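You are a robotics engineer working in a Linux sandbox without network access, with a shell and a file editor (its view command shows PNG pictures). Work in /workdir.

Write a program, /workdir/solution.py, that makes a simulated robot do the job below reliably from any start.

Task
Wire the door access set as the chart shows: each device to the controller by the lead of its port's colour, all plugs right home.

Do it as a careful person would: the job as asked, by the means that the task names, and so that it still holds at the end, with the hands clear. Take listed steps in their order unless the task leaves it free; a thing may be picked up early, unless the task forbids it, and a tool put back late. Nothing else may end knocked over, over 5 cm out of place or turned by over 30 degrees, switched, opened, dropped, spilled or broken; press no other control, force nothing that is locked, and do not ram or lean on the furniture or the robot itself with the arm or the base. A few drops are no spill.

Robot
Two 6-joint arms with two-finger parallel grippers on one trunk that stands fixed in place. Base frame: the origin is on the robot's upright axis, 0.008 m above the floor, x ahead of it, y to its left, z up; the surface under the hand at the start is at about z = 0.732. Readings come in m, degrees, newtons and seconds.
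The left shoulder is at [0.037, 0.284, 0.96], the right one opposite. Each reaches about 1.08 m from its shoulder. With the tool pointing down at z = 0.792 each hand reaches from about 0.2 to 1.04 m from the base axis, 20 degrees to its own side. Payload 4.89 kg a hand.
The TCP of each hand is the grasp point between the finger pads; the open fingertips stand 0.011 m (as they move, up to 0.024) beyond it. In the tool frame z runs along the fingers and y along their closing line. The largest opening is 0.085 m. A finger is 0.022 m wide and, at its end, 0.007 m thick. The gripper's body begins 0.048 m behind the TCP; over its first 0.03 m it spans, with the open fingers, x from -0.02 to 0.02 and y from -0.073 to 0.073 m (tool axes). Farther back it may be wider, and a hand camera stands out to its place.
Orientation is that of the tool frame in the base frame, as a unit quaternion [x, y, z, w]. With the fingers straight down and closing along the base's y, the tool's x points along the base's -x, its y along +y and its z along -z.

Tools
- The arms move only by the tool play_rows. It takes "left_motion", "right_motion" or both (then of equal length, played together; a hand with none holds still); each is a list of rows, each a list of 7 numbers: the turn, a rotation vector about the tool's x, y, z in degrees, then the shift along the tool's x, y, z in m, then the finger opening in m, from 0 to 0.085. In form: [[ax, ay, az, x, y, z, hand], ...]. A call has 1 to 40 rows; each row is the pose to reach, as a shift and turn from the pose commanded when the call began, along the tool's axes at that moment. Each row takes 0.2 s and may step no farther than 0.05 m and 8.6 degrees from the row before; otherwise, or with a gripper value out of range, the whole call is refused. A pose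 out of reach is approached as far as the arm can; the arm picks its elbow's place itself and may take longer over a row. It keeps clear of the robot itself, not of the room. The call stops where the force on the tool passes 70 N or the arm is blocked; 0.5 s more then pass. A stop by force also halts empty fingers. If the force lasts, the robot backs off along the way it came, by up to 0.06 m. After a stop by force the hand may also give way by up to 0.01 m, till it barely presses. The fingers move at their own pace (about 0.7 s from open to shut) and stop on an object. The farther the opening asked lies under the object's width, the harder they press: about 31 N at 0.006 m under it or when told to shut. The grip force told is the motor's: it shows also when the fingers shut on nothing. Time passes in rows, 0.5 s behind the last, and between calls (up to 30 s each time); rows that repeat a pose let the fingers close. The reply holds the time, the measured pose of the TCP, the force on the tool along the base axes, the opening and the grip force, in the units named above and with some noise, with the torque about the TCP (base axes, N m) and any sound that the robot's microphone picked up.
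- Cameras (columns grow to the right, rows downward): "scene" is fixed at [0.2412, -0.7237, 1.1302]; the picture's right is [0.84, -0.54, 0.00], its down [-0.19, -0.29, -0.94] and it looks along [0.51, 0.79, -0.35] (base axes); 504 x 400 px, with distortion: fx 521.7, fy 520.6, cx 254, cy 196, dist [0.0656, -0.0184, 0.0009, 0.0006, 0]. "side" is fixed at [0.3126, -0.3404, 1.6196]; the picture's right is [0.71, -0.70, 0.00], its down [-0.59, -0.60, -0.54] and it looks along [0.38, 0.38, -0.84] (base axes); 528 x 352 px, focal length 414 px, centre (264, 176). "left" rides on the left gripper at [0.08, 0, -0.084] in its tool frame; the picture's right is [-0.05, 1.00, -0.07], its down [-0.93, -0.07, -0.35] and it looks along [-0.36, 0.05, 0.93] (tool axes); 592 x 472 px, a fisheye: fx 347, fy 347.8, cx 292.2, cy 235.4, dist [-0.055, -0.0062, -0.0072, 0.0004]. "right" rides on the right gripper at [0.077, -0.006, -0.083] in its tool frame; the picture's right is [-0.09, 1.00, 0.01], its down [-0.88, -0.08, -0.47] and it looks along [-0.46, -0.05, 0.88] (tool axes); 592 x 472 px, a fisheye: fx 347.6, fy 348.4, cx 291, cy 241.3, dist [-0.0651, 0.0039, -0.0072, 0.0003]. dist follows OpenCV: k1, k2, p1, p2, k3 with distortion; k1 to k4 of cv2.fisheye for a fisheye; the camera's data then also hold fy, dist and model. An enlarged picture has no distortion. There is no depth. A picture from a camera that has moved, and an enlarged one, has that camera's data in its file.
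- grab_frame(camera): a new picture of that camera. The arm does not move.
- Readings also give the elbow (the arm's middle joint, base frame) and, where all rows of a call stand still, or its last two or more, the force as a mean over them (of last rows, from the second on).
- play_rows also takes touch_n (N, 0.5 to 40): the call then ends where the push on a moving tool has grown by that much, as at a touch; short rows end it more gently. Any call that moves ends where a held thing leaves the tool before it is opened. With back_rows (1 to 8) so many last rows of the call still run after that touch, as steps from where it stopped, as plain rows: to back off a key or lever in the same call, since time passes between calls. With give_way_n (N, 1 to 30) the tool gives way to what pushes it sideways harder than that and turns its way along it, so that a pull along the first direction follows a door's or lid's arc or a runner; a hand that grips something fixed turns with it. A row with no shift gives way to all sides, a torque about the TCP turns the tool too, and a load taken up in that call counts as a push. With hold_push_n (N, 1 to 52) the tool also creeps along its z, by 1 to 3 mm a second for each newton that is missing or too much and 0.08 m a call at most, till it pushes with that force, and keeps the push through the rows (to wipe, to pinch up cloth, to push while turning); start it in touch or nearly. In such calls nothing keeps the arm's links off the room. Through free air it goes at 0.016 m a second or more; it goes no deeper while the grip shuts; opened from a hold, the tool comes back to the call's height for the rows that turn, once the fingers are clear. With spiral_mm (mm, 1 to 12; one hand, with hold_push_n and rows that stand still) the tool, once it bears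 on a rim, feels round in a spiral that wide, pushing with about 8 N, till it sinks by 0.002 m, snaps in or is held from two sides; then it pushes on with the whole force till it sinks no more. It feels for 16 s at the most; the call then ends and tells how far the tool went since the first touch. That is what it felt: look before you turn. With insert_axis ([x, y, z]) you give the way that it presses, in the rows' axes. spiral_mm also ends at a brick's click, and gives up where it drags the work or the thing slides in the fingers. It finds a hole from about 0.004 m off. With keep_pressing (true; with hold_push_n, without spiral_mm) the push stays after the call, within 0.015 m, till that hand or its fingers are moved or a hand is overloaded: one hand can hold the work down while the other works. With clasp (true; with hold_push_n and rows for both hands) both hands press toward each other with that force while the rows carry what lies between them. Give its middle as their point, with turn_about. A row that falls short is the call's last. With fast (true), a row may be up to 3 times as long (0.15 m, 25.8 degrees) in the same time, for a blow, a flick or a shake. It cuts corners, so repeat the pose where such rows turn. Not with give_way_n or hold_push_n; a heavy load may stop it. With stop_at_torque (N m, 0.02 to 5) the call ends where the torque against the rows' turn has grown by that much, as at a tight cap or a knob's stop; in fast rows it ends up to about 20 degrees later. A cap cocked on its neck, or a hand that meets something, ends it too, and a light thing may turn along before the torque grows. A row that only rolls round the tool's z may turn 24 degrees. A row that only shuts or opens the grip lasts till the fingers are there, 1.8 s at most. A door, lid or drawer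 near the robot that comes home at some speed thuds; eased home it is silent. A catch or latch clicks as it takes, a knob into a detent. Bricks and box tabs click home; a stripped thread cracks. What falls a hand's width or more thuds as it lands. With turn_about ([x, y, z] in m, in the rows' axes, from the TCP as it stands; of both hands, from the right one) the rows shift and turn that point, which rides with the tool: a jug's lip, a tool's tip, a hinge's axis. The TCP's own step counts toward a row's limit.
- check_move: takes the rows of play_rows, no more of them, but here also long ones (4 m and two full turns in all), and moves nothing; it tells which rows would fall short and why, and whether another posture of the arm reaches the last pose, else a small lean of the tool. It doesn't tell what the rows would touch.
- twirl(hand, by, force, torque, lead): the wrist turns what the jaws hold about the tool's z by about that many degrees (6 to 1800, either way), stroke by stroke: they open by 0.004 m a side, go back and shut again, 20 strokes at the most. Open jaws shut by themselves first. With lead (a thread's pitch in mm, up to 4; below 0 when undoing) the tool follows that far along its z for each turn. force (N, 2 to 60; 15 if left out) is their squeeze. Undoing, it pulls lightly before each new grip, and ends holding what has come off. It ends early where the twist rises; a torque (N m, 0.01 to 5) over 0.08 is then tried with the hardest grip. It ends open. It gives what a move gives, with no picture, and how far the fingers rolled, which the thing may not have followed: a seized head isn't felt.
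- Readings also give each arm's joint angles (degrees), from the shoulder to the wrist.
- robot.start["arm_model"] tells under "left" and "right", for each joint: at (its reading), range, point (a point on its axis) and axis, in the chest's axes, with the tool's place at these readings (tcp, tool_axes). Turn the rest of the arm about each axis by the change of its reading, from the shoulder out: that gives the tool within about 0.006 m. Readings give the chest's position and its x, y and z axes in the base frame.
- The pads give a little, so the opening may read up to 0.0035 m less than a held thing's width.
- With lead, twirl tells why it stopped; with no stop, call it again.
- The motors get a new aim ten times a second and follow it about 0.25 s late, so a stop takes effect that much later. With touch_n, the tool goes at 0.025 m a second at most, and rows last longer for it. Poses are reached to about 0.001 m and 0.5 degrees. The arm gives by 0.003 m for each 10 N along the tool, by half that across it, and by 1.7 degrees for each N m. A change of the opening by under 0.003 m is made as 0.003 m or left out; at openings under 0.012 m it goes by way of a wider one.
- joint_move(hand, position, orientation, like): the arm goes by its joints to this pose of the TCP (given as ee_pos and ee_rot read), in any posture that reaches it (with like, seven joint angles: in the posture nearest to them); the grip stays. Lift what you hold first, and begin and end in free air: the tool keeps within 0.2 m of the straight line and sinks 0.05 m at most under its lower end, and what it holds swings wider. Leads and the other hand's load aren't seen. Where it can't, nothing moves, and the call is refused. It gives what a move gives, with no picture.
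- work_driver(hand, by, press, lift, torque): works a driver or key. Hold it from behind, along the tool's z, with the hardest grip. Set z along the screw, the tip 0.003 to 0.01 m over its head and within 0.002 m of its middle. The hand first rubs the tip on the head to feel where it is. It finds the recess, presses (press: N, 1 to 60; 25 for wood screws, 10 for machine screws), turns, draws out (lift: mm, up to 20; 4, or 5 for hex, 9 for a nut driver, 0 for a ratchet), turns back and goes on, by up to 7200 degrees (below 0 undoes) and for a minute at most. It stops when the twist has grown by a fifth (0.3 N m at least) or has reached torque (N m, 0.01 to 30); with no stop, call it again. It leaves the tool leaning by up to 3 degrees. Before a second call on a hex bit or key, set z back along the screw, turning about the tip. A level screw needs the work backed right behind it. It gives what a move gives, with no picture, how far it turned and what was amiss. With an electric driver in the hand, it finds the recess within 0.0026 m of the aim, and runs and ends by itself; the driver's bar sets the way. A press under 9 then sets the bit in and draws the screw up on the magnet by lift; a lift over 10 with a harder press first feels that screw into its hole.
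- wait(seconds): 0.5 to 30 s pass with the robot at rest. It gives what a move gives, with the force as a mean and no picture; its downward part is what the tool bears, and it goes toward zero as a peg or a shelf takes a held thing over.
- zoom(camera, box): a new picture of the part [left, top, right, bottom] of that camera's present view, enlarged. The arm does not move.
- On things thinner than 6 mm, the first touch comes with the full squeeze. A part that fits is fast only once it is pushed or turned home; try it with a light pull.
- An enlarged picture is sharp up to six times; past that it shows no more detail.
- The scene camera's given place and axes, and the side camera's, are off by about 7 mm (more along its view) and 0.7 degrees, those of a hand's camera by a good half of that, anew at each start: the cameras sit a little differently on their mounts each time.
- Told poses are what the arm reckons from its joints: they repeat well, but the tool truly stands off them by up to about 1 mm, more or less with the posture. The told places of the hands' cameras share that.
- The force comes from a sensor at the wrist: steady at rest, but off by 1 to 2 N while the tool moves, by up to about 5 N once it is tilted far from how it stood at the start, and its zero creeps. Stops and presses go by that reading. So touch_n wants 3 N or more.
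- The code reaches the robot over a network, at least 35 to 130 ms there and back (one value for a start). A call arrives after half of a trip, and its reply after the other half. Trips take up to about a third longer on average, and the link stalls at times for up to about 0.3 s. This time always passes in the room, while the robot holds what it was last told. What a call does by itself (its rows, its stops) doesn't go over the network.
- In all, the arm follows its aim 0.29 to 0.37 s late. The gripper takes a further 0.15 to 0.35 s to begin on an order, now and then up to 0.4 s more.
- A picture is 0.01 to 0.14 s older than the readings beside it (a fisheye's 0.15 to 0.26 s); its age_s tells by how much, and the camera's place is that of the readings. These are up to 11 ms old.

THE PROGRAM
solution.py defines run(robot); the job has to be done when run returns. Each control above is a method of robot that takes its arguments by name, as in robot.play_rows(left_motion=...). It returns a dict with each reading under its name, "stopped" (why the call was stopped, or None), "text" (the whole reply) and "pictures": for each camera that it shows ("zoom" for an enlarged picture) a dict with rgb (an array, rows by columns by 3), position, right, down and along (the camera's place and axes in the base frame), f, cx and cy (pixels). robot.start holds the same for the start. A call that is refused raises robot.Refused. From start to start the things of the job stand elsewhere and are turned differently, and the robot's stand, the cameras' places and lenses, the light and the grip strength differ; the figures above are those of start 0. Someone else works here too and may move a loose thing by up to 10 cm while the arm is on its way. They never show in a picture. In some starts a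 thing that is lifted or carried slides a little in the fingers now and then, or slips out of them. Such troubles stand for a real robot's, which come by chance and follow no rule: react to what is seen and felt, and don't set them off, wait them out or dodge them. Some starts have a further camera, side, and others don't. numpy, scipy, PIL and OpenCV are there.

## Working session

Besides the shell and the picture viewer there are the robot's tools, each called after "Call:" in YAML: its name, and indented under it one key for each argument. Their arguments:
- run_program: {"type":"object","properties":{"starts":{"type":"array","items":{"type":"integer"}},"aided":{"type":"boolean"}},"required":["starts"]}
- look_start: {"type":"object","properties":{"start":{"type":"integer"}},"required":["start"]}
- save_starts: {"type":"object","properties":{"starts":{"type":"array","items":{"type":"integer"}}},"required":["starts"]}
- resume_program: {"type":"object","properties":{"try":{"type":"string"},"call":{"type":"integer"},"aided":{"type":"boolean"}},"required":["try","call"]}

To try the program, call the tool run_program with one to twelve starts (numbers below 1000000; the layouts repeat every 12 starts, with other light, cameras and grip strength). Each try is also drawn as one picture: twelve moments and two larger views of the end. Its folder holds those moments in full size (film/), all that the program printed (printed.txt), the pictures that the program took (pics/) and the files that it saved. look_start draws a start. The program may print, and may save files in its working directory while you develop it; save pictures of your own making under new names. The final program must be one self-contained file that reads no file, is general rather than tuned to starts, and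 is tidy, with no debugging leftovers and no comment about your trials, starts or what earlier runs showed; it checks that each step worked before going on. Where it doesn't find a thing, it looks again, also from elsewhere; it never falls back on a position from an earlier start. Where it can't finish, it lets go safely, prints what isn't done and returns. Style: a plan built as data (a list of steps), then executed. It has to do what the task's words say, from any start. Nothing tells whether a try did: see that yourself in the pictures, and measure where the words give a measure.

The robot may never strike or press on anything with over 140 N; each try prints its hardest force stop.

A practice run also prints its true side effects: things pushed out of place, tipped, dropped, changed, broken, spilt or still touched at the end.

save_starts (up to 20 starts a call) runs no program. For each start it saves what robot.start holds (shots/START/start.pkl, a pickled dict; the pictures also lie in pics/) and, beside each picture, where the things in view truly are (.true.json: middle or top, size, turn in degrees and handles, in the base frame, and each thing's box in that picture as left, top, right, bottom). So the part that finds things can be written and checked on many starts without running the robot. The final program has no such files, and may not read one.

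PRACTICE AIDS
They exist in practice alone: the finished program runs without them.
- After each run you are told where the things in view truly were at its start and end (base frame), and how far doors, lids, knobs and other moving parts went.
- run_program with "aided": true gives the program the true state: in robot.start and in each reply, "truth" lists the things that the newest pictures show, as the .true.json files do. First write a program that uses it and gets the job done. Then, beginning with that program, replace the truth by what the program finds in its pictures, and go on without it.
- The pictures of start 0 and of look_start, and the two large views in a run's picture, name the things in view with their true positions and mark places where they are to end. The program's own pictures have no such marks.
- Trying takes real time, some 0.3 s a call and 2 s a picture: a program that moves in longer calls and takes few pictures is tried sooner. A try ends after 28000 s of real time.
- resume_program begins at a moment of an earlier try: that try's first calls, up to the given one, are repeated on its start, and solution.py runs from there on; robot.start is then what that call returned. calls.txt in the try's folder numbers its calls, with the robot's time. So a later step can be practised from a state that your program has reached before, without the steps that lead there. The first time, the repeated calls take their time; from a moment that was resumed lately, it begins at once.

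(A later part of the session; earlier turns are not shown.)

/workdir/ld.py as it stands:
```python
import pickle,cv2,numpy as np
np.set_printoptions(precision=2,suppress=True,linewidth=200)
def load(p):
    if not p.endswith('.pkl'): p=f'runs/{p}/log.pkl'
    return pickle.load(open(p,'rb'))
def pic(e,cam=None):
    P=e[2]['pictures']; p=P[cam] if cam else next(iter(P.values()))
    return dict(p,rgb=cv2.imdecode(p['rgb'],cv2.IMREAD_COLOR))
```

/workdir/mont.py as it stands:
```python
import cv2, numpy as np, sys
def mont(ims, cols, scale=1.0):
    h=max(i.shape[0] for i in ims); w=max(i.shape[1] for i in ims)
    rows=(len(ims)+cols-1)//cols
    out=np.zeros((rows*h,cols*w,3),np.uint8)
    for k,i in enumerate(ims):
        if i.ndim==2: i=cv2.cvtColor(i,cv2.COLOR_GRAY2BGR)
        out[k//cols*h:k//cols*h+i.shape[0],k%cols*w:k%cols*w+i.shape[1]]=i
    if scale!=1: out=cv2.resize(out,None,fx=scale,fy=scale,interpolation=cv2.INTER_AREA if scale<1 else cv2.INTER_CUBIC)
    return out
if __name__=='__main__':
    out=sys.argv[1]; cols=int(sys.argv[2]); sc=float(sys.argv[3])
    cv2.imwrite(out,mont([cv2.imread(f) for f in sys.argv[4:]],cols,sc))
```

```bash
cd /workdir && sed -n 1,340p src/f_job.py
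```

```text
# ---------------------------------------------------------------- the job

LEANS = (0.2, 0.28, 0.36, 0.44, 0.52)       # of the fingers, for plugging in
BACKWARD_LEANS = (0.0, -0.2, -0.4)          # for moving a plug that cannot be gripped otherwise
SPARE_REACH = 0.015         # kept short of the stretched arm
WORST_GRIP = 12.0           # cost from which a grip is not tried
HOVER = 0.045               # height of the last look at a plug before it is gripped
LIFT = 0.055                # height at which a plug is carried
STAND_OFF = 0.021           # gap between a plug's body and its port before it is pushed in
ARM_GIVE = 0.00015          # how much more the arm gives per newton along the tool than across it
STOP_PUSH = 22.0            # the least with which a plug is pressed against its stop once it has snapped in
MOST_PUSH = 55.0
SNUG = 0.0006               # a plug that is seen to stand out farther is pressed again
MOST_MOVES = 30
SEARCH_HEIGHT = 0.775       # at which the cameras aim while searching, a little over the table

# Rounds of places from which to search for the ports: left y, right y (both outwards), x, z.
SEARCHES = (((0.04, 0.28, 0.74, 0.9), (0.16, 0.16, 0.74, 0.93), (0.28, 0.04, 0.74, 0.9)),
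            ((0.38, 0.1, 0.76, 0.9), (0.22, 0.22, 0.76, 0.88), (0.1, 0.38, 0.76, 0.9)),
            ((0.0, 0.33, 0.7, 0.92), (0.19, 0.19, 0.7, 0.9), (0.33, 0.0, 0.7, 0.92)))
# Views for measuring the ports: place in the row for the left and the right hand, yaw, lean, distance, roll.
PORT_VIEWS = ((0.5, 6, 0.0, 0.45, 0.2, 0.0), (0, 4, 0.0, 0.45, 0.2, 0.0),
              (0.5, 8.5, 0.5, 0.6, 0.2, 0.0), (1.5, 7.5, 0.0, 0.5, 0.22, 0.4),
              (1, 8, 0.0, 0.2, 0.24, 0.0), (1.5, 7.5, 0.0, 0.5, 0.22, -0.4),
              (1, 8, -0.5, 0.6, 0.22, 0.0), (1.5, 7.5, 0.0, 0.8, 0.27, 0.0),
              (5, 9, 0.0, 0.45, 0.2, 0.0), (3, 8.5, 0.0, 0.45, 0.2, 0.0))
# Places from which to look for loose plugs: distance before the board, left y, right y (both outwards), height.
LOOKOUTS = ((0.17, 0.19, 0.19, 0.33), (0.27, 0.3, 0.05, 0.3), (0.27, 0.05, 0.3, 0.3),
            (0.2, 0.42, 0.42, 0.36), (0.1, 0.16, 0.16, 0.28))


class Trouble(Exception):
    """A step did not work."""


class Snag(Trouble):
    """A lead holds the hand back."""


@dataclass
class Move:
    """One plug's way to its port, or to a better place on the table."""
    plug: Plug
    port: Port
    to_port: bool = True
    arm: Arm = None
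    grip: Grip = None
    tip_covered: bool = False
    held: Pose = None        # the plug's pose in the tool frame
    twist: float = 0.0       # how far its body is rolled from that pose
    shots: list = field(default_factory=list)


def best_order(before, first, leads):
    """The first of some moves in their cheapest order.

    before[i, j] is the cost of making move i before move j, first[i] that of making it now;
    every step at which a lead is only half plugged in costs too.
    """
    @functools.lru_cache(maxsize=None)
    def cheapest(left):
        half_done = sum(sum(leads[i] == lead for i in left) == 1 for lead in set(leads))
        return half_done + min((starting_with(i, left) for i in left), default=0.0)

    def starting_with(i, left):
        return sum(before[i, j] for j in left) + cheapest(left - {i})

    every = frozenset(range(len(first)))
    return min(every, key=lambda i: first[i] + starting_with(i, every))


class Job:
    """What is known of the set so far, and all that the arms do to it."""

    def __init__(self, robot):
        self.robot = robot
        self.arms = [Arm(robot, hand) for hand in HANDS]
        self.palettes = {}
        self.searches, self.sightings = itertools.cycle(SEARCHES), []
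        self.ports, self.board = [], None
        self.maps, self.loose = [], []
        self.failures, self.cleared, self.moves_left = Counter(), set(), MOST_MOVES

    # ------------------------------------------------------------ looking

    @staticmethod
    def parking(arm):
        return Pose(np.array([0.6, 0.45 * SIDE[arm.hand], 1.0]), tool_axes(0.0, 0.1))

    def bring(self, arm, pose):
        """Takes one hand to a pose in free air and the other one out of its way."""
        if together({other: pose if other is arm else self.parking(other) for other in self.arms}):
            arm.go(pose, rest=1)
        if np.linalg.norm(arm.pose.at - pose.at) > 0.03:
            raise Trouble(f"the {arm.hand} hand did not get there")

    def view_from_above(self, arm, pose, slant, radius, behind=0.0):
        choices = [arm.viewpoint(pose.at, yaw, lean, 0.2, max(slant, lean - 0.05) - lean)
                   for yaw in (np.clip(pose.yaw, -1.4, 1.4), 0.0) for lean in (0.0, 0.1, 0.2, 0.3, 0.4)]
        self.bring(arm, max(choices, key=lambda choice: min(arm.spare_reach(choice), SPARE_REACH)))
        return arm.look_at(pose.out([-behind, 0, 0]), radius)

    def shot(self, view, colour):
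        return self.palettes[view.hand].shot(view, colour)

    def find_ports(self):
        """Searches the table's far side for the ports, each time from other places."""
        for *sideways, x, z in next(self.searches):
            together({arm: Pose(np.array([x, y * SIDE[arm.hand], z]), tool_axes(0.0, 0.6))
                      for arm, y in zip(self.arms, sideways)})
            for arm in self.arms:
                middle = np.array([x + 0.14, arm.pose.at[1], SEARCH_HEIGHT])
                self.sightings += spot_frames(arm.look_at(middle, 0.17), Pose(middle, np.eye(3)))
        self.ports = ports_from(self.sightings)
        if not self.ports:
            raise Trouble("the ten ports were not found")

    def measure_ports(self):
        """Measures the ports' frames from many sides, which also shows how the cameras sit on the hands."""
        measures = []

        def measure(arm, middle):
            view = arm.look_at(middle, 0.085)
            for index, port in enumerate(self.ports):
                corners = frame_corners(view, port.pose, 0.014) if view.inside(view.pixels(port.pose.at), 20) else None
                if corners is not None:
                    measures.append((view, index, corners))

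        facing = self.ports[0].pose.yaw
        for *indices, yaw, lean, distance, roll in PORT_VIEWS:
            middles = {arm: (self.ports[int(index)].pose.at + self.ports[int(index + 0.5)].pose.at) / 2
                       for arm, index in zip(self.arms, indices)}
            together({arm: arm.viewpoint(middle, facing + yaw, lean, distance, 0.35, roll)
                      for arm, middle in middles.items()})
            for arm, middle in middles.items():
                measure(arm, middle)
        for index, port in enumerate(self.ports):
            arm = self.arms[int(port.pose.at[1] < 0)]
            for yaw in (0.3, -0.3, 0.0):
                if sum(seen == index for _, seen, _ in measures) < 2:
                    self.bring(arm, arm.viewpoint(port.pose.at, facing + yaw, 0.6, 0.2, 0.35))
                    measure(arm, port.pose.at)
            if not any(seen == index for _, seen, _ in measures):
                raise Trouble(f"the {port.name} could not be measured")
        self.ports, fixes, scale, misfit = adjust(self.ports, measures)
        if misfit > 0.0005:
            raise Trouble("the views of the ports do not agree")
        for arm in self.arms:
            arm.fix = fixes[arm.hand]
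        self.board = Board(self.ports, scale)
        note("ports", f"n {len(measures)} scale {scale:.3f} mis {misfit * 1e3:.3f}", ports=[(p.colour, p.on_controller, p.pose.at, p.pose.axes) for p in self.ports], fixes=fixes, scale=scale)  # DEV

    def look_over(self, lookout):
        """Adds the maps that both hands' cameras give from one pair of places."""
        before, *sideways, height = lookout
        board, targets = self.board, {}
        for arm, y in zip(self.arms, sideways):
            spot = np.array([board.pose.at[0], y * SIDE[arm.hand], board.table])
            targets[arm] = arm.viewpoint(spot + [board.distance(spot) - before, 0, 0], 0.0, -0.1, height, 0.1)
        together(targets)
        seam = np.mean([arm.pose.at[1] for arm in self.arms])
        note("survey", filled=[p.filled for p in self.ports], table=self.board.table)  # DEV
        for arm, (low, high) in zip(self.arms, ((seam - 0.08, 0.66), (-0.66, seam + 0.08))):
            view = arm.look()
            grid = level_grid((board.pose.at[0] - 0.36, low), (board.pose.at[0] + 0.1, high),
                              board.table + board.half[2], 0.001)
            if arm.hand not in self.palettes:
                self.palettes[arm.hand] = Palette()
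                rgb, seen = view.sample(grid)
                self.palettes[arm.hand].learn(rgb * (seen & (board.distance(grid) > 0.02))[..., None])
            self.maps.append(Map(view, self.palettes[arm.hand], board, grid))

    def survey(self):
        """Finds the loose plugs, from more places as long as some are not clearly seen."""
        self.maps, found = [], {colour: [] for colour in HUES if self.board.empty_ports(colour)}
        for index, lookout in enumerate(LOOKOUTS):
            self.look_over(lookout)
            self.loose = []
            for colour, plugs in found.items():
                plugs += [plug for ground in self.maps[-2:] for plug in ground.loose_plugs(colour)]
                self.loose += distinct(plugs)[:len(self.board.empty_ports(colour))]
            note("loose", " ".join(f"{p.colour[0]}{p.quality:.2f}" for p in self.loose) + (" MISSING" if len(self.loose) < sum(not p.filled for p in self.ports) else ""), plugs=[(p.colour, p.pose.at, p.pose.yaw) for p in self.loose])  # DEV
            clear = sum(plug.quality > 0.7 for plug in self.loose)
            if clear == sum(not port.filled for port in self.ports) or (clear and index >= 2):
                return

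    def inspect(self, port):
        """Looks whether a plug sticks in the port and is right home; gives it as seen."""
        seat = self.board.seat(port)
        shots = [self.shot(self.view_from_above(self.arms[int(port.pose.at[1] < 0)], seat, 0.15, 0.035), port.colour)]
        fits = [fit_plug(shots, Plug(port.colour, seat.nudged([-gap, 0, 0, roll, 0, 0])),
                         [0.003, 0.001, 0.0004, 0.1, 0.02, 0.04], self.board.scale,
                         usable=lambda places, normals: normals @ seat.axes[:, 0] < 0.2)
                for gap in (0.0, 0.004, 0.008) for roll in (0.0, np.pi / 4, np.pi / 2)]
        seen = max(fits, key=lambda fit: fit.quality)
        port.filled = seen.quality > 0.4 or (port.filled and overlap(shots, seat, self.board.scale) > 0.2)
        if seen.quality > 0.6 or not port.filled:
            port.seated = port.filled and seat.into(seen.pose.at)[0] > (-0.002 if port.seated else -SNUG)
        note("inspect", f"{port.name} seated {port.seated} q {seen.quality:.2f} {mm(seat.into(seen.pose.at))}", index=self.ports.index(port))  # DEV
        return seen

    # ------------------------------------------------------------ choosing

    def map_at(self, point):
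        return min(self.maps, key=lambda ground: np.linalg.norm((ground.view.pose.at - point)[:2])
                   - ground.values(ground.seen, point[None])[0])

    def others(self, plug):
        return [other for other in self.loose if np.linalg.norm((other.pose.at - plug.pose.at)[:2]) > 0.012]

    @staticmethod
    def strain(arm, lean, poses):
        """By how much holding a plug at these poses is beyond the arm's easy reach."""
        spare = min(arm.spare_reach(tips_at(pose.at + height * UP, pose.yaw, lean))
                    for pose in poses for height in (-0.007, LIFT))
        return max(0.0, SPARE_REACH - spare, max(-pose.at[1] * SIDE[arm.hand] for pose in poses) - 0.24)

    def arm_for(self, plug, port):
        """The arm that reaches both the plug and the port, or else the plug."""
        poses = [plug.pose, self.board.seat(port)]
        return min(self.arms, key=lambda arm: (min(self.strain(arm, lean, poses[:1]) for lean in LEANS + BACKWARD_LEANS),
                                               min(self.strain(arm, lean, poses) for lean in LEANS) > 0,
                                               max(-pose.at[1] * SIDE[arm.hand] for pose in poses)))

    def moves_of(self, colour):
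        """The loose plugs of a lead with their ports, so that its two ends do not cross."""
        ports = self.board.empty_ports(colour)
        plugs = sorted((plug for plug in self.loose if plug.colour == colour),
                       key=lambda plug: -plug.pose.out([-0.04, 0, 0])[1])
        if len(plugs) == 1:
            ports.sort(key=lambda port: np.linalg.norm(port.pose.at - plugs[0].pose.at))
        return [Move(plug, port) for plug, port in zip(plugs, ports)]

    def tangle(self, move, later, crossings):
        """How badly a move would drag about or fence in the plug of a later one."""
        taken, now, goal = move.plug.pose.at, later.plug.pose.at, later.port.pose.at
        if move.port.colour == later.port.colour:
            spread = np.sign(move.port.pose.at[1] - goal[1]) * (move.port.pose.at[1] - now[1])
            return np.interp(spread, (-0.02, 0.06, 0.2), (6.0, 1.0, 0.0))
        riding = max(sum(0.5 + 3.0 * np.exp(-np.sum(((at - now) / 0.05) ** 2 + ((at - taken) / 0.12) ** 2))
                         for at in seen[later.port.colour]) for seen in crossings)
        right, left = sorted(port.pose.at[1] for port in self.ports if port.colour == move.port.colour)
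        fenced_in = right < now[1] < left and self.board.distance(now) < 0.17
        return riding + 6.0 * fenced_in * abs(goal[1] - np.clip(goal[1], right, left))

    def choose(self):
        """The next move, in an order that takes upper leads first and covers no loose plug."""
        moves = [move for colour in HUES for move in self.moves_of(colour)]
        leads = [move.port.colour for move in moves]
        crossings = {lead: [ground.crossings(lead) for ground in self.maps[:2]] for lead in set(leads)}
        burial, tangle = np.zeros((2, len(moves), len(moves)))
        for (i, move), (j, other) in itertools.permutations(enumerate(moves), 2):
            burial[i, j] = self.board.burial(move.port, other.plug.pose.at, leads[i] != leads[j])
            tangle[i, j] = self.tangle(move, other, crossings[leads[i]])
        first = []
        for move in moves:
            ground = self.map_at(move.plug.pose.at)
            grips = rated_grips(move.plug, ground, ground.obstacles(move.plug, self.others(move.plug)))
            unpaired = leads.count(move.port.colour) < len(self.board.empty_ports(move.port.colour))
            first.append(0.6 * min(8.0, *(grip.cost for grip in grips)) + 2.0 * max(0, self.failures[move.port] - 2)
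                         + 8.0 * unpaired + 20.0 * max(0.0, 0.75 - move.plug.quality))
        index = best_order(burial + tangle, first, leads)
        move, in_the_way = moves[index], moves[burial[index].argmax()]
        if burial[index].max() > 2.5 and (move.port, in_the_way.port) not in self.cleared:
            self.cleared.add((move.port, in_the_way.port))
            move = replace(in_the_way, to_port=False)
        move.arm = self.arm_for(move.plug, move.port)
        note("choose", f"{move.port.name} {move.arm.hand} to_port {move.to_port} at {np.round(move.plug.pose.at[:2], 3)} yaw {np.degrees(move.plug.pose.yaw):.0f} bury {burial[index].max():.1f} tangle {tangle[index].sum():.1f} first {first[index]:.1f}")  # DEV
        return move

    # ------------------------------------------------------------ picking up

    def view_from_side(self, move):
        arm, plug = move.arm, move.plug

        def drawback(pose):
            eye = (pose * arm.mount).at
            return (max(0.0, SPARE_REACH - arm.spare_reach(pose)) + max(0.0, -self.board.distance(pose.at) - 0.02)
                    + 0.02 * self.board.is_hit_by(plug.pose.at + np.linspace(0.05, 0.35, 15)[:, None] * (eye - plug.pose.at))
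                    - 0.01 * pose.at[1] * SIDE[arm.hand])

        arm.go(min((arm.aim.shifted(side * 0.12 * heading(plug.pose.yaw)[:, 1]) for side in (1, -1)), key=drawback), rest=3)
        return arm.look_at(plug.pose.at + 0.006 * UP, 0.042)

    def examine(self, move):
        """Measures the plug from above and from one side, and settles how to grip it."""
        rough, board, others = move.plug, self.board, self.others(move.plug)
        view = self.view_from_above(move.arm, rough.pose, 0.2, 0.1, behind=0.02)
        grid = Pose(rough.pose.at, heading(rough.pose.yaw)).out(level_grid((-0.13, -0.09), (0.07, 0.09), 0.0, 0.0007))
        ground = Map(view, self.palettes[view.hand], board, grid)
        near = [seen for seen in ground.loose_plugs(rough.colour) if np.linalg.norm(seen.pose.at - rough.pose.at) < 0.035]
        plug = max(near + [replace(rough, quality=rough.quality * 0.7)],
                   key=lambda seen: seen.quality - 8 * np.linalg.norm(seen.pose.at - rough.pose.at))
        move.shots = [self.shot(view, plug.colour)]
        move.plug = fit_plug(move.shots, plug, [0.003, 0.003, 0.0003, 0.01, 0.01, 0.1], board.scale)
        move.shots.append(self.shot(self.view_from_side(move), plug.colour))
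        move.plug = plug = fit_loose_plug(move.shots, move.plug, board.scale)
        note("examine", f"q {plug.quality:.2f} z {mm(plug.pose.at[2] - board.half[2] - board.table)} ypr {eul(plug.pose.axes)}")  # DEV
        if plug.quality < 0.3:
            raise Trouble("the plug is not where it was seen")
        obstacles = ground.obstacles(plug, others)
        nose = ground.covered(plug.pose.out(BOX * [0.014, 0.009, 0.004] + [0.018, 0, 0]))
        move.tip_covered = (obstacles[0] & nose).sum() * ground.step ** 2 > 1e-5
        self.settle_grip(move, rated_grips(plug, ground, obstacles))

    def settle_grip(self, move, grips):
        """Takes the cheapest grip that the arm reaches and for which the gripper has room."""
        whole_way = [lean for lean in LEANS
                     if not self.strain(move.arm, lean, [move.plug.pose, self.board.seat(move.port)])]
        extras = {lean: 1.5 * abs(lean - LEANS[0]) + 2.0 * (move.to_port and lean not in whole_way)
                  for lean in LEANS + BACKWARD_LEANS}
        choices = sorted(itertools.product(grips, extras), key=lambda choice: choice[0].cost + extras[choice[1]]
                         + 2.5 * self.failures[move.port, choice[0].kind])
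        for grip in (replace(grip, lean=lean) for grip, lean in choices if grip.cost < WORST_GRIP):
            if grip.fits(self.board) and self.strain(move.arm, grip.lean, [grip.place]) < 0.01:
                move.grip = grip
                move.to_port = move.to_port and grip.kind != "cable" and grip.lean in whole_way
                note("grip", f"{grip.kind} cost {grip.cost:.1f} at {mm(move.plug.pose.into(grip.place.at))} open {mm(grip.opening)} lean {grip.lean} entry {mm(grip.entry)} tip {move.tip_covered} to_port {move.to_port}")  # DEV
                return
        raise Trouble("there is no room to grip the plug")

    def approach(self, move):
        """Hovers over the plug and measures it once more, from close by."""
        arm, grip, board = move.arm, move.grip, self.board
        hover = backed(grip.tool, HOVER / np.cos(grip.lean))
        if arm.go(backed(hover, 0.04), hover, width=max(grip.opening, 0.024), step=0.025, rest=3):
            raise Trouble("the way to the plug is blocked")
        if grip.kind == "cable":
            return
        move.shots.append(self.shot(arm.look_at(move.plug.pose.at, 0.032), move.plug.colour))
        plug = fit_plug(move.shots, move.plug, [0.002, 0.002, 0.002, 0.1, 0.1, 0.1], board.scale)
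        note("approach", f"q {plug.quality:.2f} moved {mm(move.plug.pose.into(plug.pose.at))} z {mm(plug.pose.at[2] - board.half[2] - board.table)} ypr {eul(plug.pose.axes)}")  # DEV
        if overlap(move.shots[-1:], plug.pose, board.scale) < 0.3:
            raise Trouble("the plug does not lie as it did")
        bottom = plug.pose.at[2] - board.half[2]
        if abs(bottom - board.table) < 0.0015 and abs(plug.pose.axes[2, :2]).max() < 0.035:
            board.table_heights.append(bottom)
            flat = Pose(np.r_[plug.pose.at[:2], board.table + board.half[2]], heading(plug.pose.yaw))
```

```bash
cd /workdir && sed -n 340,680p src/f_job.py; cat dbg.py
```

```text
            flat = Pose(np.r_[plug.pose.at[:2], board.table + board.half[2]], heading(plug.pose.yaw))
            plug = fit_plug(move.shots, Plug(plug.colour, flat), [0.002, 0.002, 1e-5, 1e-4, 1e-4, 0.05], board.scale,
                            (0.0015, 0.0007))
        grip.place = board.footing(plug) * board.footing(move.plug).inverse() * grip.place
        move.plug = plug

    def pick(self, move):
        """Feels down to the plug, shuts the fingers and tells from their opening what they hold."""
        arm, grip = move.arm, move.grip
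        arm.aim = arm.pose
        if grip.kind == "sweep":
            arm.go(backed(grip.sweep[0], HOVER - 0.012), width=0.0, step=0.015, rest=3)
            if arm.go(*grip.sweep, step=0.004, touch_n=6):
                raise Trouble("the cable over the plug does not give way")
            arm.go(arm.aim, width=grip.opening, rest=1)
        arm.go(grip.tool, width=grip.opening, step=0.004, touch_n=5)
        note("down", f"off {mm(arm.pose.at - grip.tool.at)} F {arm.force} w {mm(arm.width)}")  # DEV
        if arm.pose.at[2] - grip.tool.at[2] > 0.0075:
            raise Trouble("the fingers met something beside the plug")
        arm.go(arm.aim, width=0.0, rest=1)
        held = arm.pose.inverse() * move.plug.pose
        note("shut", f"w {mm(arm.width)} F {arm.force} held {mm(held.at)} grip {arm.reply[arm.hand + '_grasp_force']}")  # DEV
        if grip.kind == "cable":
            if not 0.001 < arm.width < 2 * BOOT_RADIUS + 0.001:
                raise Trouble("the cable is not between the fingers")
            move.held = held
            return
        _, wide, high = 2 * self.board.half
        if not high - 0.002 < arm.width < (np.hypot(wide, high) if abs(move.plug.cant) > 0.25 else wide + 0.0015):
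            raise Trouble("the fingers do not hold the plug alone")
        ahead = unit(held.axes[:, 0] * [1, 0, 1])
        move.held = Pose(held.at * [1, 0, 1], np.column_stack([ahead, [0, 1, 0], np.cross(ahead, [0, 1, 0])]))
        if arm.width < (wide + high) / 2 - 0.0003:
            move.twist = np.pi / 2 * (-1) ** self.moves_left
        elif arm.width > wide + 0.0015:
            move.twist = wrap(move.plug.pose.roll, np.pi) - grip.cant
        move.to_port = move.to_port and self.can_insert(move)

    @staticmethod
    def take_along(move, *tool_poses):
        """Carries what is held through these poses, feeling for a snagged lead."""
        arm, width = move.arm, move.arm.width
        stopped = arm.go(*tool_poses, step=0.02, touch_n=10)
        note("carry", f"w {mm(arm.width)} F {arm.force} {(stopped or '')[:60]}")  # DEV
        if arm.width < 0.7 * width - 0.001:
            move.held = None
            raise Trouble("the plug slipped out of the fingers")
        if stopped:
            raise Snag("the lead is caught")

    def lift(self, move):
        """Lifts the plug over the plugs that stick in their ports, first drawing its tip from under a cable."""
        arm = move.arm
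        drawn = arm.aim.shifted(0.003 * UP - 0.025 * move.tip_covered * move.grip.place.axes[:, 0])
        rise = max(0.015, self.board.table + self.board.half[2] + LIFT - (drawn * move.held).at[2])
        lifted = backed(drawn, rise / np.cos(move.grip.lean))
        back = max(0.0, 0.055 - self.board.distance((lifted * move.held).at))
        self.take_along(move, drawn, lifted, lifted.shifted(-back * self.board.pose.axes[:, 0]))

    # ------------------------------------------------------------ laying a plug down

    def free_place(self, move, near, yaw):
        """The pose close to a point at which the plug lies clear of the leads, also of those still to be plugged in."""
        ground, board = self.map_at(near), self.board
        cables, solids = ground.obstacles(move.plug, self.others(move.plug))
        room = cv2.distanceTransform(np.uint8(ground.seen & ~cables & ~solids), cv2.DIST_L2, 5) * ground.step
        places, ahead = ground.grid[::4, ::4].reshape(-1, 3), heading(yaw)[:, 0]
        clear = np.min([ground.values(room, places + ahead * along) + spare
                        for along, spare in ((-0.01, 0.0), (0.006, 0.0), (0.026, 0.016))], axis=0)
        burial = sum(board.burial(port, places) for port in self.ports if not port.filled and port is not move.port)
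        cost = (np.linalg.norm((places - near)[:, :2], axis=1) + 6 * np.clip(0.025 - clear, 0, None)
                + 5 * np.clip(abs(board.distance(places) - 0.14) - 0.065, 0, None) + 0.03 * burial)
        return Pose(places[cost.argmin()], heading(yaw))

    def set_down(self, move, place, height):
        above = place.shifted(height * UP) * move.held.inverse()
        self.take_along(move, above)
        move.arm.go(above.shifted(-height * UP), step=0.005, touch_n=5)

    def draw_out(self, move):
        """Pulls the plug by its cable to where it lies free."""
        now, away = move.arm.pose * move.held, -move.grip.place.axes[:, 0]
        place = self.free_place(move, now.at + 0.05 * away, now.yaw)
        note("drawout", f"by {mm(place.at - now.at)}")  # DEV
        self.take_along(move, move.arm.aim.shifted(0.004 * UP + 0.03 * away))
        self.set_down(move, Pose(np.r_[place.at[:2], now.at[2]], now.axes), 0.01)

    def lay_out(self, move):
        """Lays the lifted plug where it is free and points at the board; one with a flat tip on its broad face."""
        now = move.arm.pose * move.held
        near = (now.at + move.port.pose.out([-0.12, 0, 0])) / 2
        place = self.free_place(move, near, np.clip(now.yaw, -0.3, 0.3))
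        note("layout", f"by {mm(place.at - now.at)}")  # DEV
        if move.plug.colour in FLAT_TIPS:
            tilt = -np.clip(move.twist, -0.95, 0.95)
            place = place.shifted(0.015 * abs(tilt) * UP).rolled(tilt)
        self.set_down(move, place, self.board.table + self.board.half[2] + LIFT - place.at[2])

    def put_away(self, move, snagged):
        """Gets a plug that is still held back onto the table: to a free place, or else to where it came from."""
        arm = move.arm
        if not snagged:
            with contextlib.suppress(Trouble):
                self.take_along(move, self.over_port(move) * move.held.inverse())
                return self.lay_out(move)
        height = max(0.0, arm.pose.at[2] - move.grip.tool.at[2])
        arm.go(backed(move.grip.tool, height), step=0.02, touch_n=15)
        arm.go(backed(arm.aim, -height), step=0.005, touch_n=5)

    def let_go(self, move, gently):
        """Opens the fingers and draws the hand up; gently, where a cable may hang on it."""
        arm = move.arm
        arm.aim = arm.pose
        if arm.asked_width == 0.0:
            arm.go(arm.aim, width=arm.width + (0.008 if move.port.filled else 0.015), rest=1)
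            arm.aim = arm.pose
        for height in (0.08, 0.15) if gently else (0.08,):
            for _ in range(4):
                rise = max(0.0, self.board.table + height + FINGER_TIP - arm.pose.at[2])
                feel = {"touch_n": 8} if gently else {}
                if not arm.go(backed(arm.aim, rise / -arm.aim.axes[2, 2]), step=0.015, **feel):
                    break
                note("HOOKED", f"F {arm.force}")  # DEV
                arm.go(arm.aim.shifted(0.02 * unit(arm.force * [1, 1, 0])), width=0.035, step=0.005, touch_n=8)

    # ------------------------------------------------------------ plugging in

    def before_port(self, move, gap, height=0.0):
        """Pose of the plug with its body that far from the port's face and that much above the hole."""
        return self.board.seat(move.port).nudged([-gap, 0.0, height, 0, 0, 0])

    def over_port(self, move):
        return self.before_port(move, 0.035, LIFT + self.board.half[2] - PORT_HEIGHT)

    def showing_pose(self, move):
        """Pose before the port at which the camera sees the plug's front edge against the bare face."""
        sight = move.held.into(move.arm.mount.at) - self.board.half * [1, 0, 1]
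        return self.before_port(move, STAND_OFF, STAND_OFF * sight[2] / -sight[0] - self.board.half[2] + 0.002)

    def can_insert(self, move):
        """Whether the plug, as it sits in the fingers, can be pushed home."""
        home = self.board.seat(move.port) * move.held.inverse()
        lean = np.arcsin(home.axes[:, 2] @ move.port.pose.axes[:, 0])
        return ((abs(move.twist) < 0.1 or move.plug.colour not in FLAT_TIPS) and 0.05 < lean < 0.65
                and move.arm.spare_reach(home) > 0.008 and self.finger_room(move) > 0.001)

    def finger_room(self, move):
        """The space between the fingers and the device when the plug is home."""
        corner = move.held.into([-FINGER_HALF, 0.0, FINGER_TIP])
        return self.board.half[0] - corner[0]

    def carry(self, move):
        self.take_along(move, *(pose * move.held.inverse() for pose in (self.over_port(move), self.showing_pose(move))))

    def check_hold(self, move, play=0.002, good=0.6):
        """Measures how the plug sits in the fingers now; play is how far it may have slid lengthwise."""
        arm = move.arm
        expected = Plug(move.plug.colour, arm.pose * move.held.rolled(move.twist))
        shot = self.shot(arm.look_at(expected.pose.at, 0.03), expected.colour)
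        seen = fit_held_plug(shot, expected, arm.pose, self.board.scale, play, good)
        note("hold", f"q {seen.quality:.2f} by {mm(expected.pose.into(seen.pose.at))} {eul(expected.pose.axes.T @ seen.pose.axes)}", held=(move.held.at, move.held.axes), colour=expected.colour)  # DEV
        if seen.quality > 0.5:
            body = arm.pose.inverse() * seen.pose
            move.twist = np.arctan2(-body.axes[1, 2], body.axes[1, 1])
            move.held = body.rolled(-move.twist)
        if seen.quality <= 0.5 or not self.can_insert(move):
            raise Trouble("the plug has shifted in the fingers")

    def push(self, move):
        """Pushes along the port's axis in short steps until the plug is home, bears on the rim or sticks.

        A plug snaps in a little short of its stop, so the push goes on until the force has grown again.
        Gives the gap that is then left between the plug's body and the device.
        """
        arm, port = move.arm, move.port
        home, axis = self.board.seat(port) * move.held.inverse(), port.pose.axes[:, 0]
        fingers = home.axes[:, 2]
        yielding = ARM_GIVE * (fingers - axis * (fingers @ axis)) * (fingers @ axis)
        start, unloaded = arm.aim, arm.force
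        travel = force = gap = 0.0
        at_stop = STOP_PUSH
        trace = []  # DEV
        while travel < 0.04:
            travel += 0.0035 if force < 10 else 0.002
            stopped = arm.go(start.shifted(travel * axis + force * yielding), step=0.002)
            force, gap = (unloaded - arm.force) @ axis, (home.at - arm.pose.at) @ axis
            trace.append(f"{gap * 1e3:.1f}:{force:.0f}" + "!" * arm.heard("snap"))  # DEV
            if arm.heard("snap") and gap < 0.005:
                port.filled = port.seated = True
                at_stop = max(at_stop, force + 9.0)
            if port.seated and (force > at_stop or gap < -0.003):
                break
            limit = MOST_PUSH if gap < TIP_LENGTH[port.colour] * self.board.scale - 0.003 else 16.0
            if stopped or force > limit or gap < 0.001 - self.finger_room(move):
                break
        note("push", " ".join(trace) + f" side {np.round(((arm.force - unloaded) @ port.pose.axes)[1:], 0)} {'' if port.seated else 'NOSNAP'}")  # DEV
        arm.go(Pose(arm.pose.at - 0.0005 * axis, arm.aim.axes), step=0.004)
        return gap

    def insert(self, move):
        """Pushes the plug in, feels for the hole if the tip bears on its rim, and looks again if that fails too."""
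        arm, port = move.arm, move.port
        axis, tip = port.pose.axes[:, 0], TIP_LENGTH[port.colour] * self.board.scale
        for attempt in range(3):
            entry = self.before_port(move, tip + 0.003) * move.held.inverse()
            arm.aim = arm.pose
            if not arm.go(self.before_port(move, STAND_OFF) * move.held.inverse(), entry, step=0.004, touch_n=10):
                arm.settle(entry)
            gap = self.push(move)
            in_mouth = tip - 0.004 < gap < tip - 0.0015
            if in_mouth or (attempt and gap > tip - 0.004):
                arm.go(arm.aim.shifted(-0.002 * axis), step=0.002)
                arm.play([arm.aim] * 5, hold_push_n=10, spiral_mm=2.5 if in_mouth else 4,
                         insert_axis=(arm.aim.axes.T @ axis).tolist())
                port.filled = port.seated = arm.heard("snap")
                arm.aim = arm.pose
                note("SPIRAL", f"{mm((arm.pose.at - entry.at) @ port.pose.axes)}")  # DEV
                gap = self.push(move)
            if port.seated:
                return
            arm.go(arm.aim.shifted((gap - STAND_OFF) * axis), step=0.002)
            if gap < tip - 0.004:
                raise Trouble("the plug did not snap home")
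            on_face = gap > tip - 0.0015
            move.held = move.held.nudged([on_face * (gap - tip + 0.0005), 0, 0, 0, 0, 0])
            self.take_along(move, self.showing_pose(move) * move.held.inverse())
            self.check_hold(move, play=0.0003 if on_face else 0.002, good=0.82)
        raise Trouble("the tip did not find the hole")

    # ------------------------------------------------------------ the steps of the plan

    def remaining_steps(self, move):
        """What follows once the plug is held."""
        if move.grip.kind == "cable":
            return [self.draw_out]
        return [self.lift, self.carry, self.check_hold, self.insert] if move.to_port else [self.lift, self.lay_out]

    def make(self, move):
        """Makes one move; if a part of it fails, the plug is laid down for another try."""
        smooth = False
        try:
            for step in (self.examine, self.approach, self.pick):
                step(move)
            for step in self.remaining_steps(move):
                step(move)
            smooth = move.grip.kind == "body"
            if not move.to_port:
                self.failures[move.port, move.grip.kind] += 0.4
        except (Trouble, self.robot.Refused) as trouble:
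            print(f"{move.port.name}: {trouble}")
            note("TROUBLE", str(trouble))  # DEV
            self.failures[move.port] += 1
            if move.grip is None:
                return
            snagged = isinstance(trouble, Snag)
            for kind in ("body", "sweep") if snagged and move.grip.kind != "cable" else (move.grip.kind,):
                self.failures[move.port, kind] += 2.0 if snagged else 1.0 if move.held is None else 0.3
            if move.held is not None:
                self.put_away(move, snagged)
        self.let_go(move, gently=not smooth)

    def wire(self):
        """Plugs in all loose plugs, one after the other."""
        while self.moves_left and not all(port.filled for port in self.ports):
            self.moves_left -= 1
            self.survey()
            if not self.loose:
                print("No loose plug is in sight.")
                return
            self.make(self.choose())

    def press_home(self, port, plug):
        """Grips a plug that sticks part way in its port and pushes it home."""
        arm = self.arm_for(plug, port)
        lean = min(LEANS, key=lambda lean: self.strain(arm, lean, [plug.pose]))
        place = Pose(plug.pose.at, port.pose.axes).nudged([-0.002, 0, -self.board.half[2], 0, 0, 0])
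        move = Move(plug, port, arm=arm, grip=Grip("body", place, 0.024, 0.0, lean=lean))
        try:
            self.bring(arm, backed(move.grip.tool, 0.06))
            arm.go(backed(move.grip.tool, 0.04), width=move.grip.opening, rest=3)
            self.pick(move)
            self.push(move)
        except (Trouble, self.robot.Refused) as trouble:
            print(f"{port.name}: {trouble}")
        self.let_go(move, gently=True)

    def check_all(self):
        """Looks at every port and presses home the plugs that are not."""
        for port in self.ports:
            plug = self.inspect(port)
            proud = plug.quality > 0.6 and self.board.seat(port).into(plug.pose.at)[0] < -SNUG
            if port.filled and (proud or not port.seated):
                self.press_home(port, plug)
                self.inspect(port)
        if self.undone():
            raise Trouble("not every plug is home")

    def withdraw(self):
        """Opens both hands and takes them well clear of the set."""
        if together({arm: self.parking(arm) for arm in self.arms}):
            raise Trouble("a hand was stopped on its way")

    def undone(self):
        return [port.name for port in self.ports if not port.seated] if self.ports else ["all ports"]


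@dataclass
class Step:
    name: str
    actions: tuple           # each raises Trouble if it did not work
    tries: int
    always: bool = False     # also after a step that failed


PLAN = [Step("locate the ports", (Job.find_ports, Job.measure_ports), tries=4),
        Step("wire the set", (Job.wire, Job.check_all), tries=3),
        Step("clear the hands", (Job.withdraw,), tries=2, always=True)]


def carry_out(step, job):
    for _ in range(step.tries):
        try:
            for action in step.actions:
                action(job)
            return True
        except (Trouble, job.robot.Refused) as trouble:
            print(f"{step.name}: {trouble}")
    return False


def run(robot):
    robot = Spy(robot)  # DEV
    job, on_track = Job(robot), True
    for step in PLAN:
        if on_track or step.always:
            on_track = carry_out(step, job)
    save_log()  # DEV
    print("Not done: " + ", ".join(job.undone()) if job.undone() else "All ten plugs are home.")


# ---- development only
import pickle as _pickle, time as _time
LOG = []; NOTES = []; CLOCK = [0.0]
class Spy:
    def __init__(s, robot):
        s._r = robot; s.start = robot.start; s.Refused = robot.Refused
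        LOG.append(('start', {}, s._pack(robot.start)))
    def _pack(s, r):
        r = dict(r)
        r['pictures'] = {k: dict(p, rgb=cv2.imencode('.png', p['rgb'])[1]) for k, p in r.get('pictures', {}).items()}
        return r
    def __getattr__(s, name):
        f = getattr(s._r, name)
        def call(**kw):
            r = f(**kw)
            LOG.append((name, kw, s._pack(r)))
            CLOCK[0] = r.get('clock', CLOCK[0])
            for l in r['text'].splitlines():
                if l.startswith('heard') and l != 'heard: snap': note('SOUND', l)
            if r.get('stopped') and 'as much as was asked' not in r['stopped']: note('STOP', r['stopped'][:200])
            return r
        return call
def note(tag, text='', **kw):
    LOG.append(('note', dict(kw, tag=tag, text=text), {}))
    if text: NOTES.append(f"{CLOCK[0]:.0f} p{sum(e[0] in ('zoom', 'grab_frame') for e in LOG) - 1} {tag} {text}")
def mm(v): return np.round(np.asarray(v) * 1000, 1).tolist()
def eul(R): return np.round(Rotation.from_matrix(R).as_euler('ZYX', degrees=True), 1).tolist()
def save_log():
    _pickle.dump(LOG, open('log.pkl', 'wb')); open('notes.txt', 'w').write('\n'.join(NOTES) + '\n')
```

```bash
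cd /workdir && ls runs | grep 021 && cat sv.py mv.py rj.py harness.py harness2.py && cat runs/021_start281777/printed.txt && ls runs/021_start281777 runs/021_start281777/pics | head -150
```

```text
021_start281777
021_start329614
021_start404560
021_start411146
021_start474849
021_start479055
021_start498300
021_start560586
021_start613405
021_start849859
021_start975143
021_start978296
# ortho views of the surveys of runs: sv.py cols RUN:sel RUN:sel ...
import sys
from ld import *
from core import *
from mont import mont
ims=[]
for a in sys.argv[2:]:
    run,sel=a.split(':',1); L=load(run)
    n=[e[1] for e in L if e[1].get('tag')=='ports'][0]; P=np.array([p[2] for p in n['ports']]); c=(P[0]+P[-1])/2
    I=[i for i,e in enumerate(L) if e[1].get('tag')=='survey']; pics=[i for i,e in enumerate(L) if e[0] in('zoom','grab_frame')]
    for i in np.atleast_1d(eval(f'np.array(I)[{sel}]')):
        J=[j for j in pics if j>i][:2]; V=[View(pic(L[j]),L[j][1]['camera'],n['fixes'][L[j][1]['camera']]) for j in J]
        st=0.0015 if int(sys.argv[1])>2 else 0.001
        g=level_grid((c[0]-0.3,c[1]-0.4),(c[0]+0.06,c[1]+0.4),c[2]-0.02,st); out=np.zeros(g.shape,np.uint8); seam=(V[0].pose.at[1]+V[1].pose.at[1])/2
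        for v in V:
            rgb,seen=v.sample(g); m=seen&((g[...,1]>seam)==(v.pose.at[1]>seam)); out[m]=rgb[m]
        im=np.uint8(255*(out[::-1,::-1,::-1]/255.)**0.7).copy(); cv2.putText(im,f'{run} p{pics.index(J[1])}',(5,im.shape[0]-6),0,0.5,(255,255,255),1)
        lo=[e[1] for e in L[i:] if e[1].get('tag')=='loose'][0]
        for col,at,yaw in lo['plugs']:
            f=lambda p:(int((g[-1,-1,1]-p[1])/st),int((g[-1,-1,0]-p[0])/st))
            cv2.line(im,f(at),f(at+0.02*heading(yaw)[:,0]),(0,0,0),1); cv2.circle(im,f(at),2,(255,255,255),-1)
        ims.append(im)
cv2.imwrite('v/a.png',mont(ims,int(sys.argv[1])))
# montage of logged pictures from several runs: mv.py cols scale RUN:i,j,k ...
import sys
from ld import *
from mont import mont
ims=[]
for a in sys.argv[3:]:
    run,sel=a.split(':'); L=load(run); I=[i for i,e in enumerate(L) if e[0] in('zoom','grab_frame')]
    for k in eval(f'[{sel}]'):
        im=pic(L[I[k]])['rgb'][::-1,::-1,::-1].copy(); im=np.uint8(255*(im/255.)**0.75); cv2.putText(im,f'{run} {k}',(5,25),0,0.9,(255,255,255),2); ims.append(im)
cv2.imwrite('v/a.png',mont(ims,int(sys.argv[1]),float(sys.argv[2])))
# rebuilds board, palettes and views from a dev log
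from ld import *
import core as C
class Run:
    def __init__(s,run):
        s.L=L=load(run); s.n=n=[e[1] for e in L if e[1].get('tag')=='ports'][0]
        s.ports=[C.Port(c,C.Pose(a,R),o) for c,o,a,R in n['ports']]; s.board=C.Board(s.ports,n['scale'])
        s.I=[i for i,e in enumerate(L) if e[0] in('zoom','grab_frame')]
        first=[k for k,i in enumerate(s.I) if L[i][0]=='grab_frame'][:2]; s.pal={}; b=s.board; s.first={}
        for k in first:
            v=s.view(k); lo,hi=(-0.08,.66) if v.hand=='left' else (-.66,.08)
            g=C.level_grid((b.pose.at[0]-.36,lo),(b.pose.at[0]+.1,hi),b.table+b.half[2],.001)
            s.pal[v.hand]=C.Palette(); rgb,seen=v.sample(g); s.pal[v.hand].learn(rgb*(seen&(b.distance(g)>.02))[...,None]); s.first[v.hand]=(v,g)
    def view(s,k):
        e=s.L[s.I[k]]; h=e[1]['camera']; return C.View(pic(e),h,s.n['fixes'][h])
# harness.py RUN BODYFILE : writes a solution.py for resume_program
import sys,pickle,base64,zlib
from ld import *
L=load(sys.argv[1]); st=dict(L[0][2]); st['pictures']={k:dict(pic(L[0],k),rgb=None) for k in ('left','right')}
n=[e[1] for e in L if e[1].get('tag')=='ports'][0]
blob=base64.b64encode(zlib.compress(pickle.dumps((st,n)))).decode()
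open('solution.py','w').write(open('core.py').read()+f'''
def run(robot):
    import base64,zlib
    st,n=_pickle.loads(zlib.decompress(base64.b64decode("{blob}")))
    for p in st['pictures'].values(): p['rgb']=np.zeros((472,592,3),np.uint8)
    robot=Spy(robot); now=robot.start; robot.start=st
    job=Job(robot)
    for a in job.arms: a.read(now); a.aim=a.pose; a.fix=n['fixes'][a.hand]
    job.ports=[Port(c,Pose(a,R),o) for c,o,a,R in n['ports']]; job.board=Board(job.ports,n['scale']); LOG.append(('note',n,{{}}))
    try:
        body(job)
    finally:
        job.withdraw(); save_log()
'''+open(sys.argv[2]).read())
print(pic(L[0],'left')['rgb'].shape)
# harness.py RUN BODYFILE : writes a solution.py for resume_program
import sys,pickle,base64,zlib
from ld import *
st=pickle.load(open(f'shots/{sys.argv[1]}/start.pkl','rb')); st['pictures']={k:dict(st['pictures'][k],rgb=None) for k in ('left','right')}; st.pop('truth',None)
n=pickle.load(open(f'data/ports015_{sys.argv[1]}.pkl','rb'))
blob=base64.b64encode(zlib.compress(pickle.dumps((st,n)))).decode()
open('solution.py','w').write(open('core.py').read()+f'''
def run(robot):
    import base64,zlib
    st,n=_pickle.loads(zlib.decompress(base64.b64decode("{blob}")))
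    for p in st['pictures'].values(): p['rgb']=np.zeros((472,592,3),np.uint8)
    robot=Spy(robot); now=robot.start; robot.start=st
    job=Job(robot)
    for a in job.arms: a.read(now); a.aim=a.pose; a.fix=n['fixes'][a.hand]
    job.ports=[Port(c,Pose(a,R),o) for c,o,a,R in n['ports']]; job.board=Board(job.ports,n['scale']); LOG.append(('note',n,{{}}))
    try:
        body(job)
    finally:
        job.withdraw(); save_log()
'''+open(sys.argv[2]).read())
yellow port of the device: the cable is not between the fingers
yellow port of the device: there is no room to grip the plug
yellow port of the device: there is no room to grip the plug
yellow port of the device: there is no room to grip the plug
yellow port of the device: there is no room to grip the plug
yellow port of the device: there is no room to grip the plug
yellow port of the device: there is no room to grip the plug
runs/021_start281777:
calls.txt
film
film.png
pics
printed.txt
solution.py

runs/021_start281777/pics:
000_left.json
000_left.png
000_right.json
000_right.png
000_scene.json
000_scene.png
000_side.json
000_side.png
002_zoom.json
002_zoom.png
003_zoom.json
003_zoom.png
006_zoom.json
006_zoom.png
007_zoom.json
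007_zoom.png
009_zoom.json
009_zoom.png
010_zoom.json
010_zoom.png
013_zoom.json
013_zoom.png
014_zoom.json
014_zoom.png
016_zoom.json
016_zoom.png
017_zoom.json
017_zoom.png
020_zoom.json
020_zoom.png
021_zoom.json
021_zoom.png
023_zoom.json
023_zoom.png
024_zoom.json
024_zoom.png
027_zoom.json
027_zoom.png
028_zoom.json
028_zoom.png
030_zoom.json
030_zoom.png
031_zoom.json
031_zoom.png
034_zoom.json
034_zoom.png
035_zoom.json
035_zoom.png
037_zoom.json
037_zoom.png
038_zoom.json
038_zoom.png
041_zoom.json
041_zoom.png
042_zoom.json
042_zoom.png
044_zoom.json
044_zoom.png
045_zoom.json
045_zoom.png
048_left.json
048_left.png
049_right.json
049_right.png
052_zoom.json
052_zoom.png
054_zoom.json
054_zoom.png
057_zoom.json
057_zoom.png
064_zoom.json
064_zoom.png
082_left.json
082_left.png
083_right.json
083_right.png
086_zoom.json
086_zoom.png
088_zoom.json
088_zoom.png
091_zoom.json
091_zoom.png
097_zoom.json
097_zoom.png
115_left.json
115_left.png
116_right.json
116_right.png
119_zoom.json
119_zoom.png
121_zoom.json
121_zoom.png
131_left.json
131_left.png
132_right.json
132_right.png
134_zoom.json
134_zoom.png
137_zoom.json
137_zoom.png
139_left.json
139_left.png
140_right.json
140_right.png
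142_zoom.json
142_zoom.png
145_zoom.json
145_zoom.png
147_left.json
147_left.png
148_right.json
148_right.png
150_zoom.json
150_zoom.png
153_zoom.json
153_zoom.png
155_zoom.json
155_zoom.png
161_zoom.json
161_zoom.png
179_left.json
179_left.png
180_right.json
180_right.png
182_zoom.json
182_zoom.png
184_zoom.json
184_zoom.png
187_zoom.json
187_zoom.png
192_zoom.json
192_zoom.png
209_left.json
209_left.png
210_right.json
210_right.png
212_zoom.json
212_zoom.png
214_zoom.json
214_zoom.png
217_left.json
```

View /workdir/start0/pics/000_side.png

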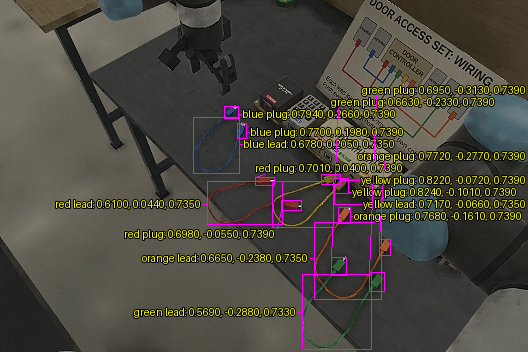

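```bash
cd /workdir && grep -E "choose|TROUBLE|STOP|layout|drawout" runs/021_start975143/notes.txt | cut -c1-150 | head -70; python sv.py 3 021_start975143:[0,1,2,3,4,5,6,7,8,9,10,11]
```

```text
37 p27 choose green port of the controller right to_port False at [ 0.74 -0.27] yaw 60 bury 2.8 tangle 1.5 first 0.2
57 p30 layout by [-45.4, 110.9, -54.8]
72 p32 choose orange port of the device right to_port True at [ 0.738 -0.094] yaw 6 bury 0.5 tangle 1.0 first 0.2
121 p38 choose green port of the controller right to_port False at [ 0.73  -0.179] yaw 36 bury 3.0 tangle 1.5 first 0.2
141 p41 layout by [-13.1, 162.4, -54.8]
167 p47 choose orange port of the controller right to_port True at [ 0.673 -0.023] yaw 120 bury 2.0 tangle 5.1 first 0.6
213 p53 choose yellow port of the device right to_port True at [ 0.813 -0.063] yaw 0 bury 0.0 tangle 2.8 first 0.3
259 p59 choose yellow port of the controller right to_port True at [0.834 0.039] yaw 24 bury 1.6 tangle 1.2 first 0.2
304 p65 choose blue port of the controller left to_port True at [0.82  0.264] yaw 24 bury 1.0 tangle 0.6 first 0.2
352 p71 choose blue port of the device left to_port True at [0.795 0.284] yaw 54 bury 0.0 tangle 0.6 first 0.2
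396 p77 choose red port of the device left to_port True at [0.797 0.08 ] yaw 12 bury 0.0 tangle 0.0 first 0.2
444 p83 choose red port of the controller left to_port True at [ 0.831 -0.018] yaw -54 bury 0.0 tangle 0.0 first 0.4
465 p86 layout by [-29.4, 70.6, -55.7]
480 p88 choose red port of the controller left to_port True at [0.821 0.037] yaw -6 bury 0.0 tangle 0.0 first 1.9
500 p91 TROUBLE the fingers met something beside the plug
510 p93 choose red port of the controller left to_port True at [0.82  0.028] yaw -12 bury 0.0 tangle 0.0 first 1.9
526 p95 drawout by [-43.0, 28.6, -1.7]
528 p95 TROUBLE the lead is caught
543 p97 choose red port of the controller left to_port True at [0.821 0.038] yaw -6 bury 0.0 tangle 0.0 first 1.9
563 p100 TROUBLE the fingers met something beside the plug
573 p102 choose green port of the device right to_port True at [ 0.769 -0.298] yaw -30 bury 0.0 tangle 0.0 first 2.0
634 p108 choose green port of the controller right to_port True at [ 0.736 -0.023] yaw 54 bury 1.2 tangle 0.0 first 2.1
695 p114 choose red port of the controller left to_port True at [0.822 0.026] yaw -12 bury 0.0 tangle 0.0 first 4.0
715 p117 TROUBLE the fingers met something beside the plug
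725 p119 choose red port of the controller left to_port True at [0.828 0.015] yaw 0 bury 0.0 tangle 0.0 first 6.6
741 p121 drawout by [-43.3, 33.2, -1.0]
743 p121 TROUBLE the lead is caught
758 p123 choose red port of the controller left to_port True at [0.825 0.031] yaw -6 bury 0.0 tangle 0.0 first 7.9
779 p126 TROUBLE the fingers met something beside the plug
790 p128 choose red port of the controller left to_port True at [0.828 0.02 ] yaw -12 bury 0.0 tangle 0.0 first 9.9
813 p131 TROUBLE the fingers do not hold the plug alone
837 p139 choose red port of the controller left to_port True at [0.829 0.012] yaw -18 bury 0.0 tangle 0.0 first 11.9
855 p141 drawout by [-43.9, 40.6, -1.1]
857 p141 TROUBLE the lead is caught
872 p143 choose red port of the controller left to_port True at [0.828 0.027] yaw -6 bury 0.0 tangle 0.0 first 13.9
920 p147 STOP stopped in row 5 (left hand): the force on the tool passed its limit at 102 N (the readings are from after the stop); the commanded pose
922 p147 STOP stopped in row 3 (left hand): the force on the tool passed its limit at 101 N (the readings are from after the stop); the commanded pose
924 p147 STOP stopped in row 3 (left hand): the force on the tool passed its limit at 115 N (the readings are from after the stop); the commanded pose
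926 p147 STOP stopped in row 3 (left hand): the force on the tool passed its limit at 115 N (the readings are from after the stop); the commanded pose
929 p147 STOP stopped in row 3 (left hand): the force on the tool passed its limit at 86 N (the readings are from after the stop); the commanded pose 
931 p147 STOP stopped in row 3 (left hand): the force on the tool passed its limit at 115 N (the readings are from after the stop); the commanded pose
933 p147 STOP stopped in row 3 (left hand): the force on the tool passed its limit at 94 N (the readings are from after the stop); the commanded pose 
935 p147 STOP stopped in row 3 (left hand): the force on the tool passed its limit at 85 N (the readings are from after the stop); the commanded pose 
```

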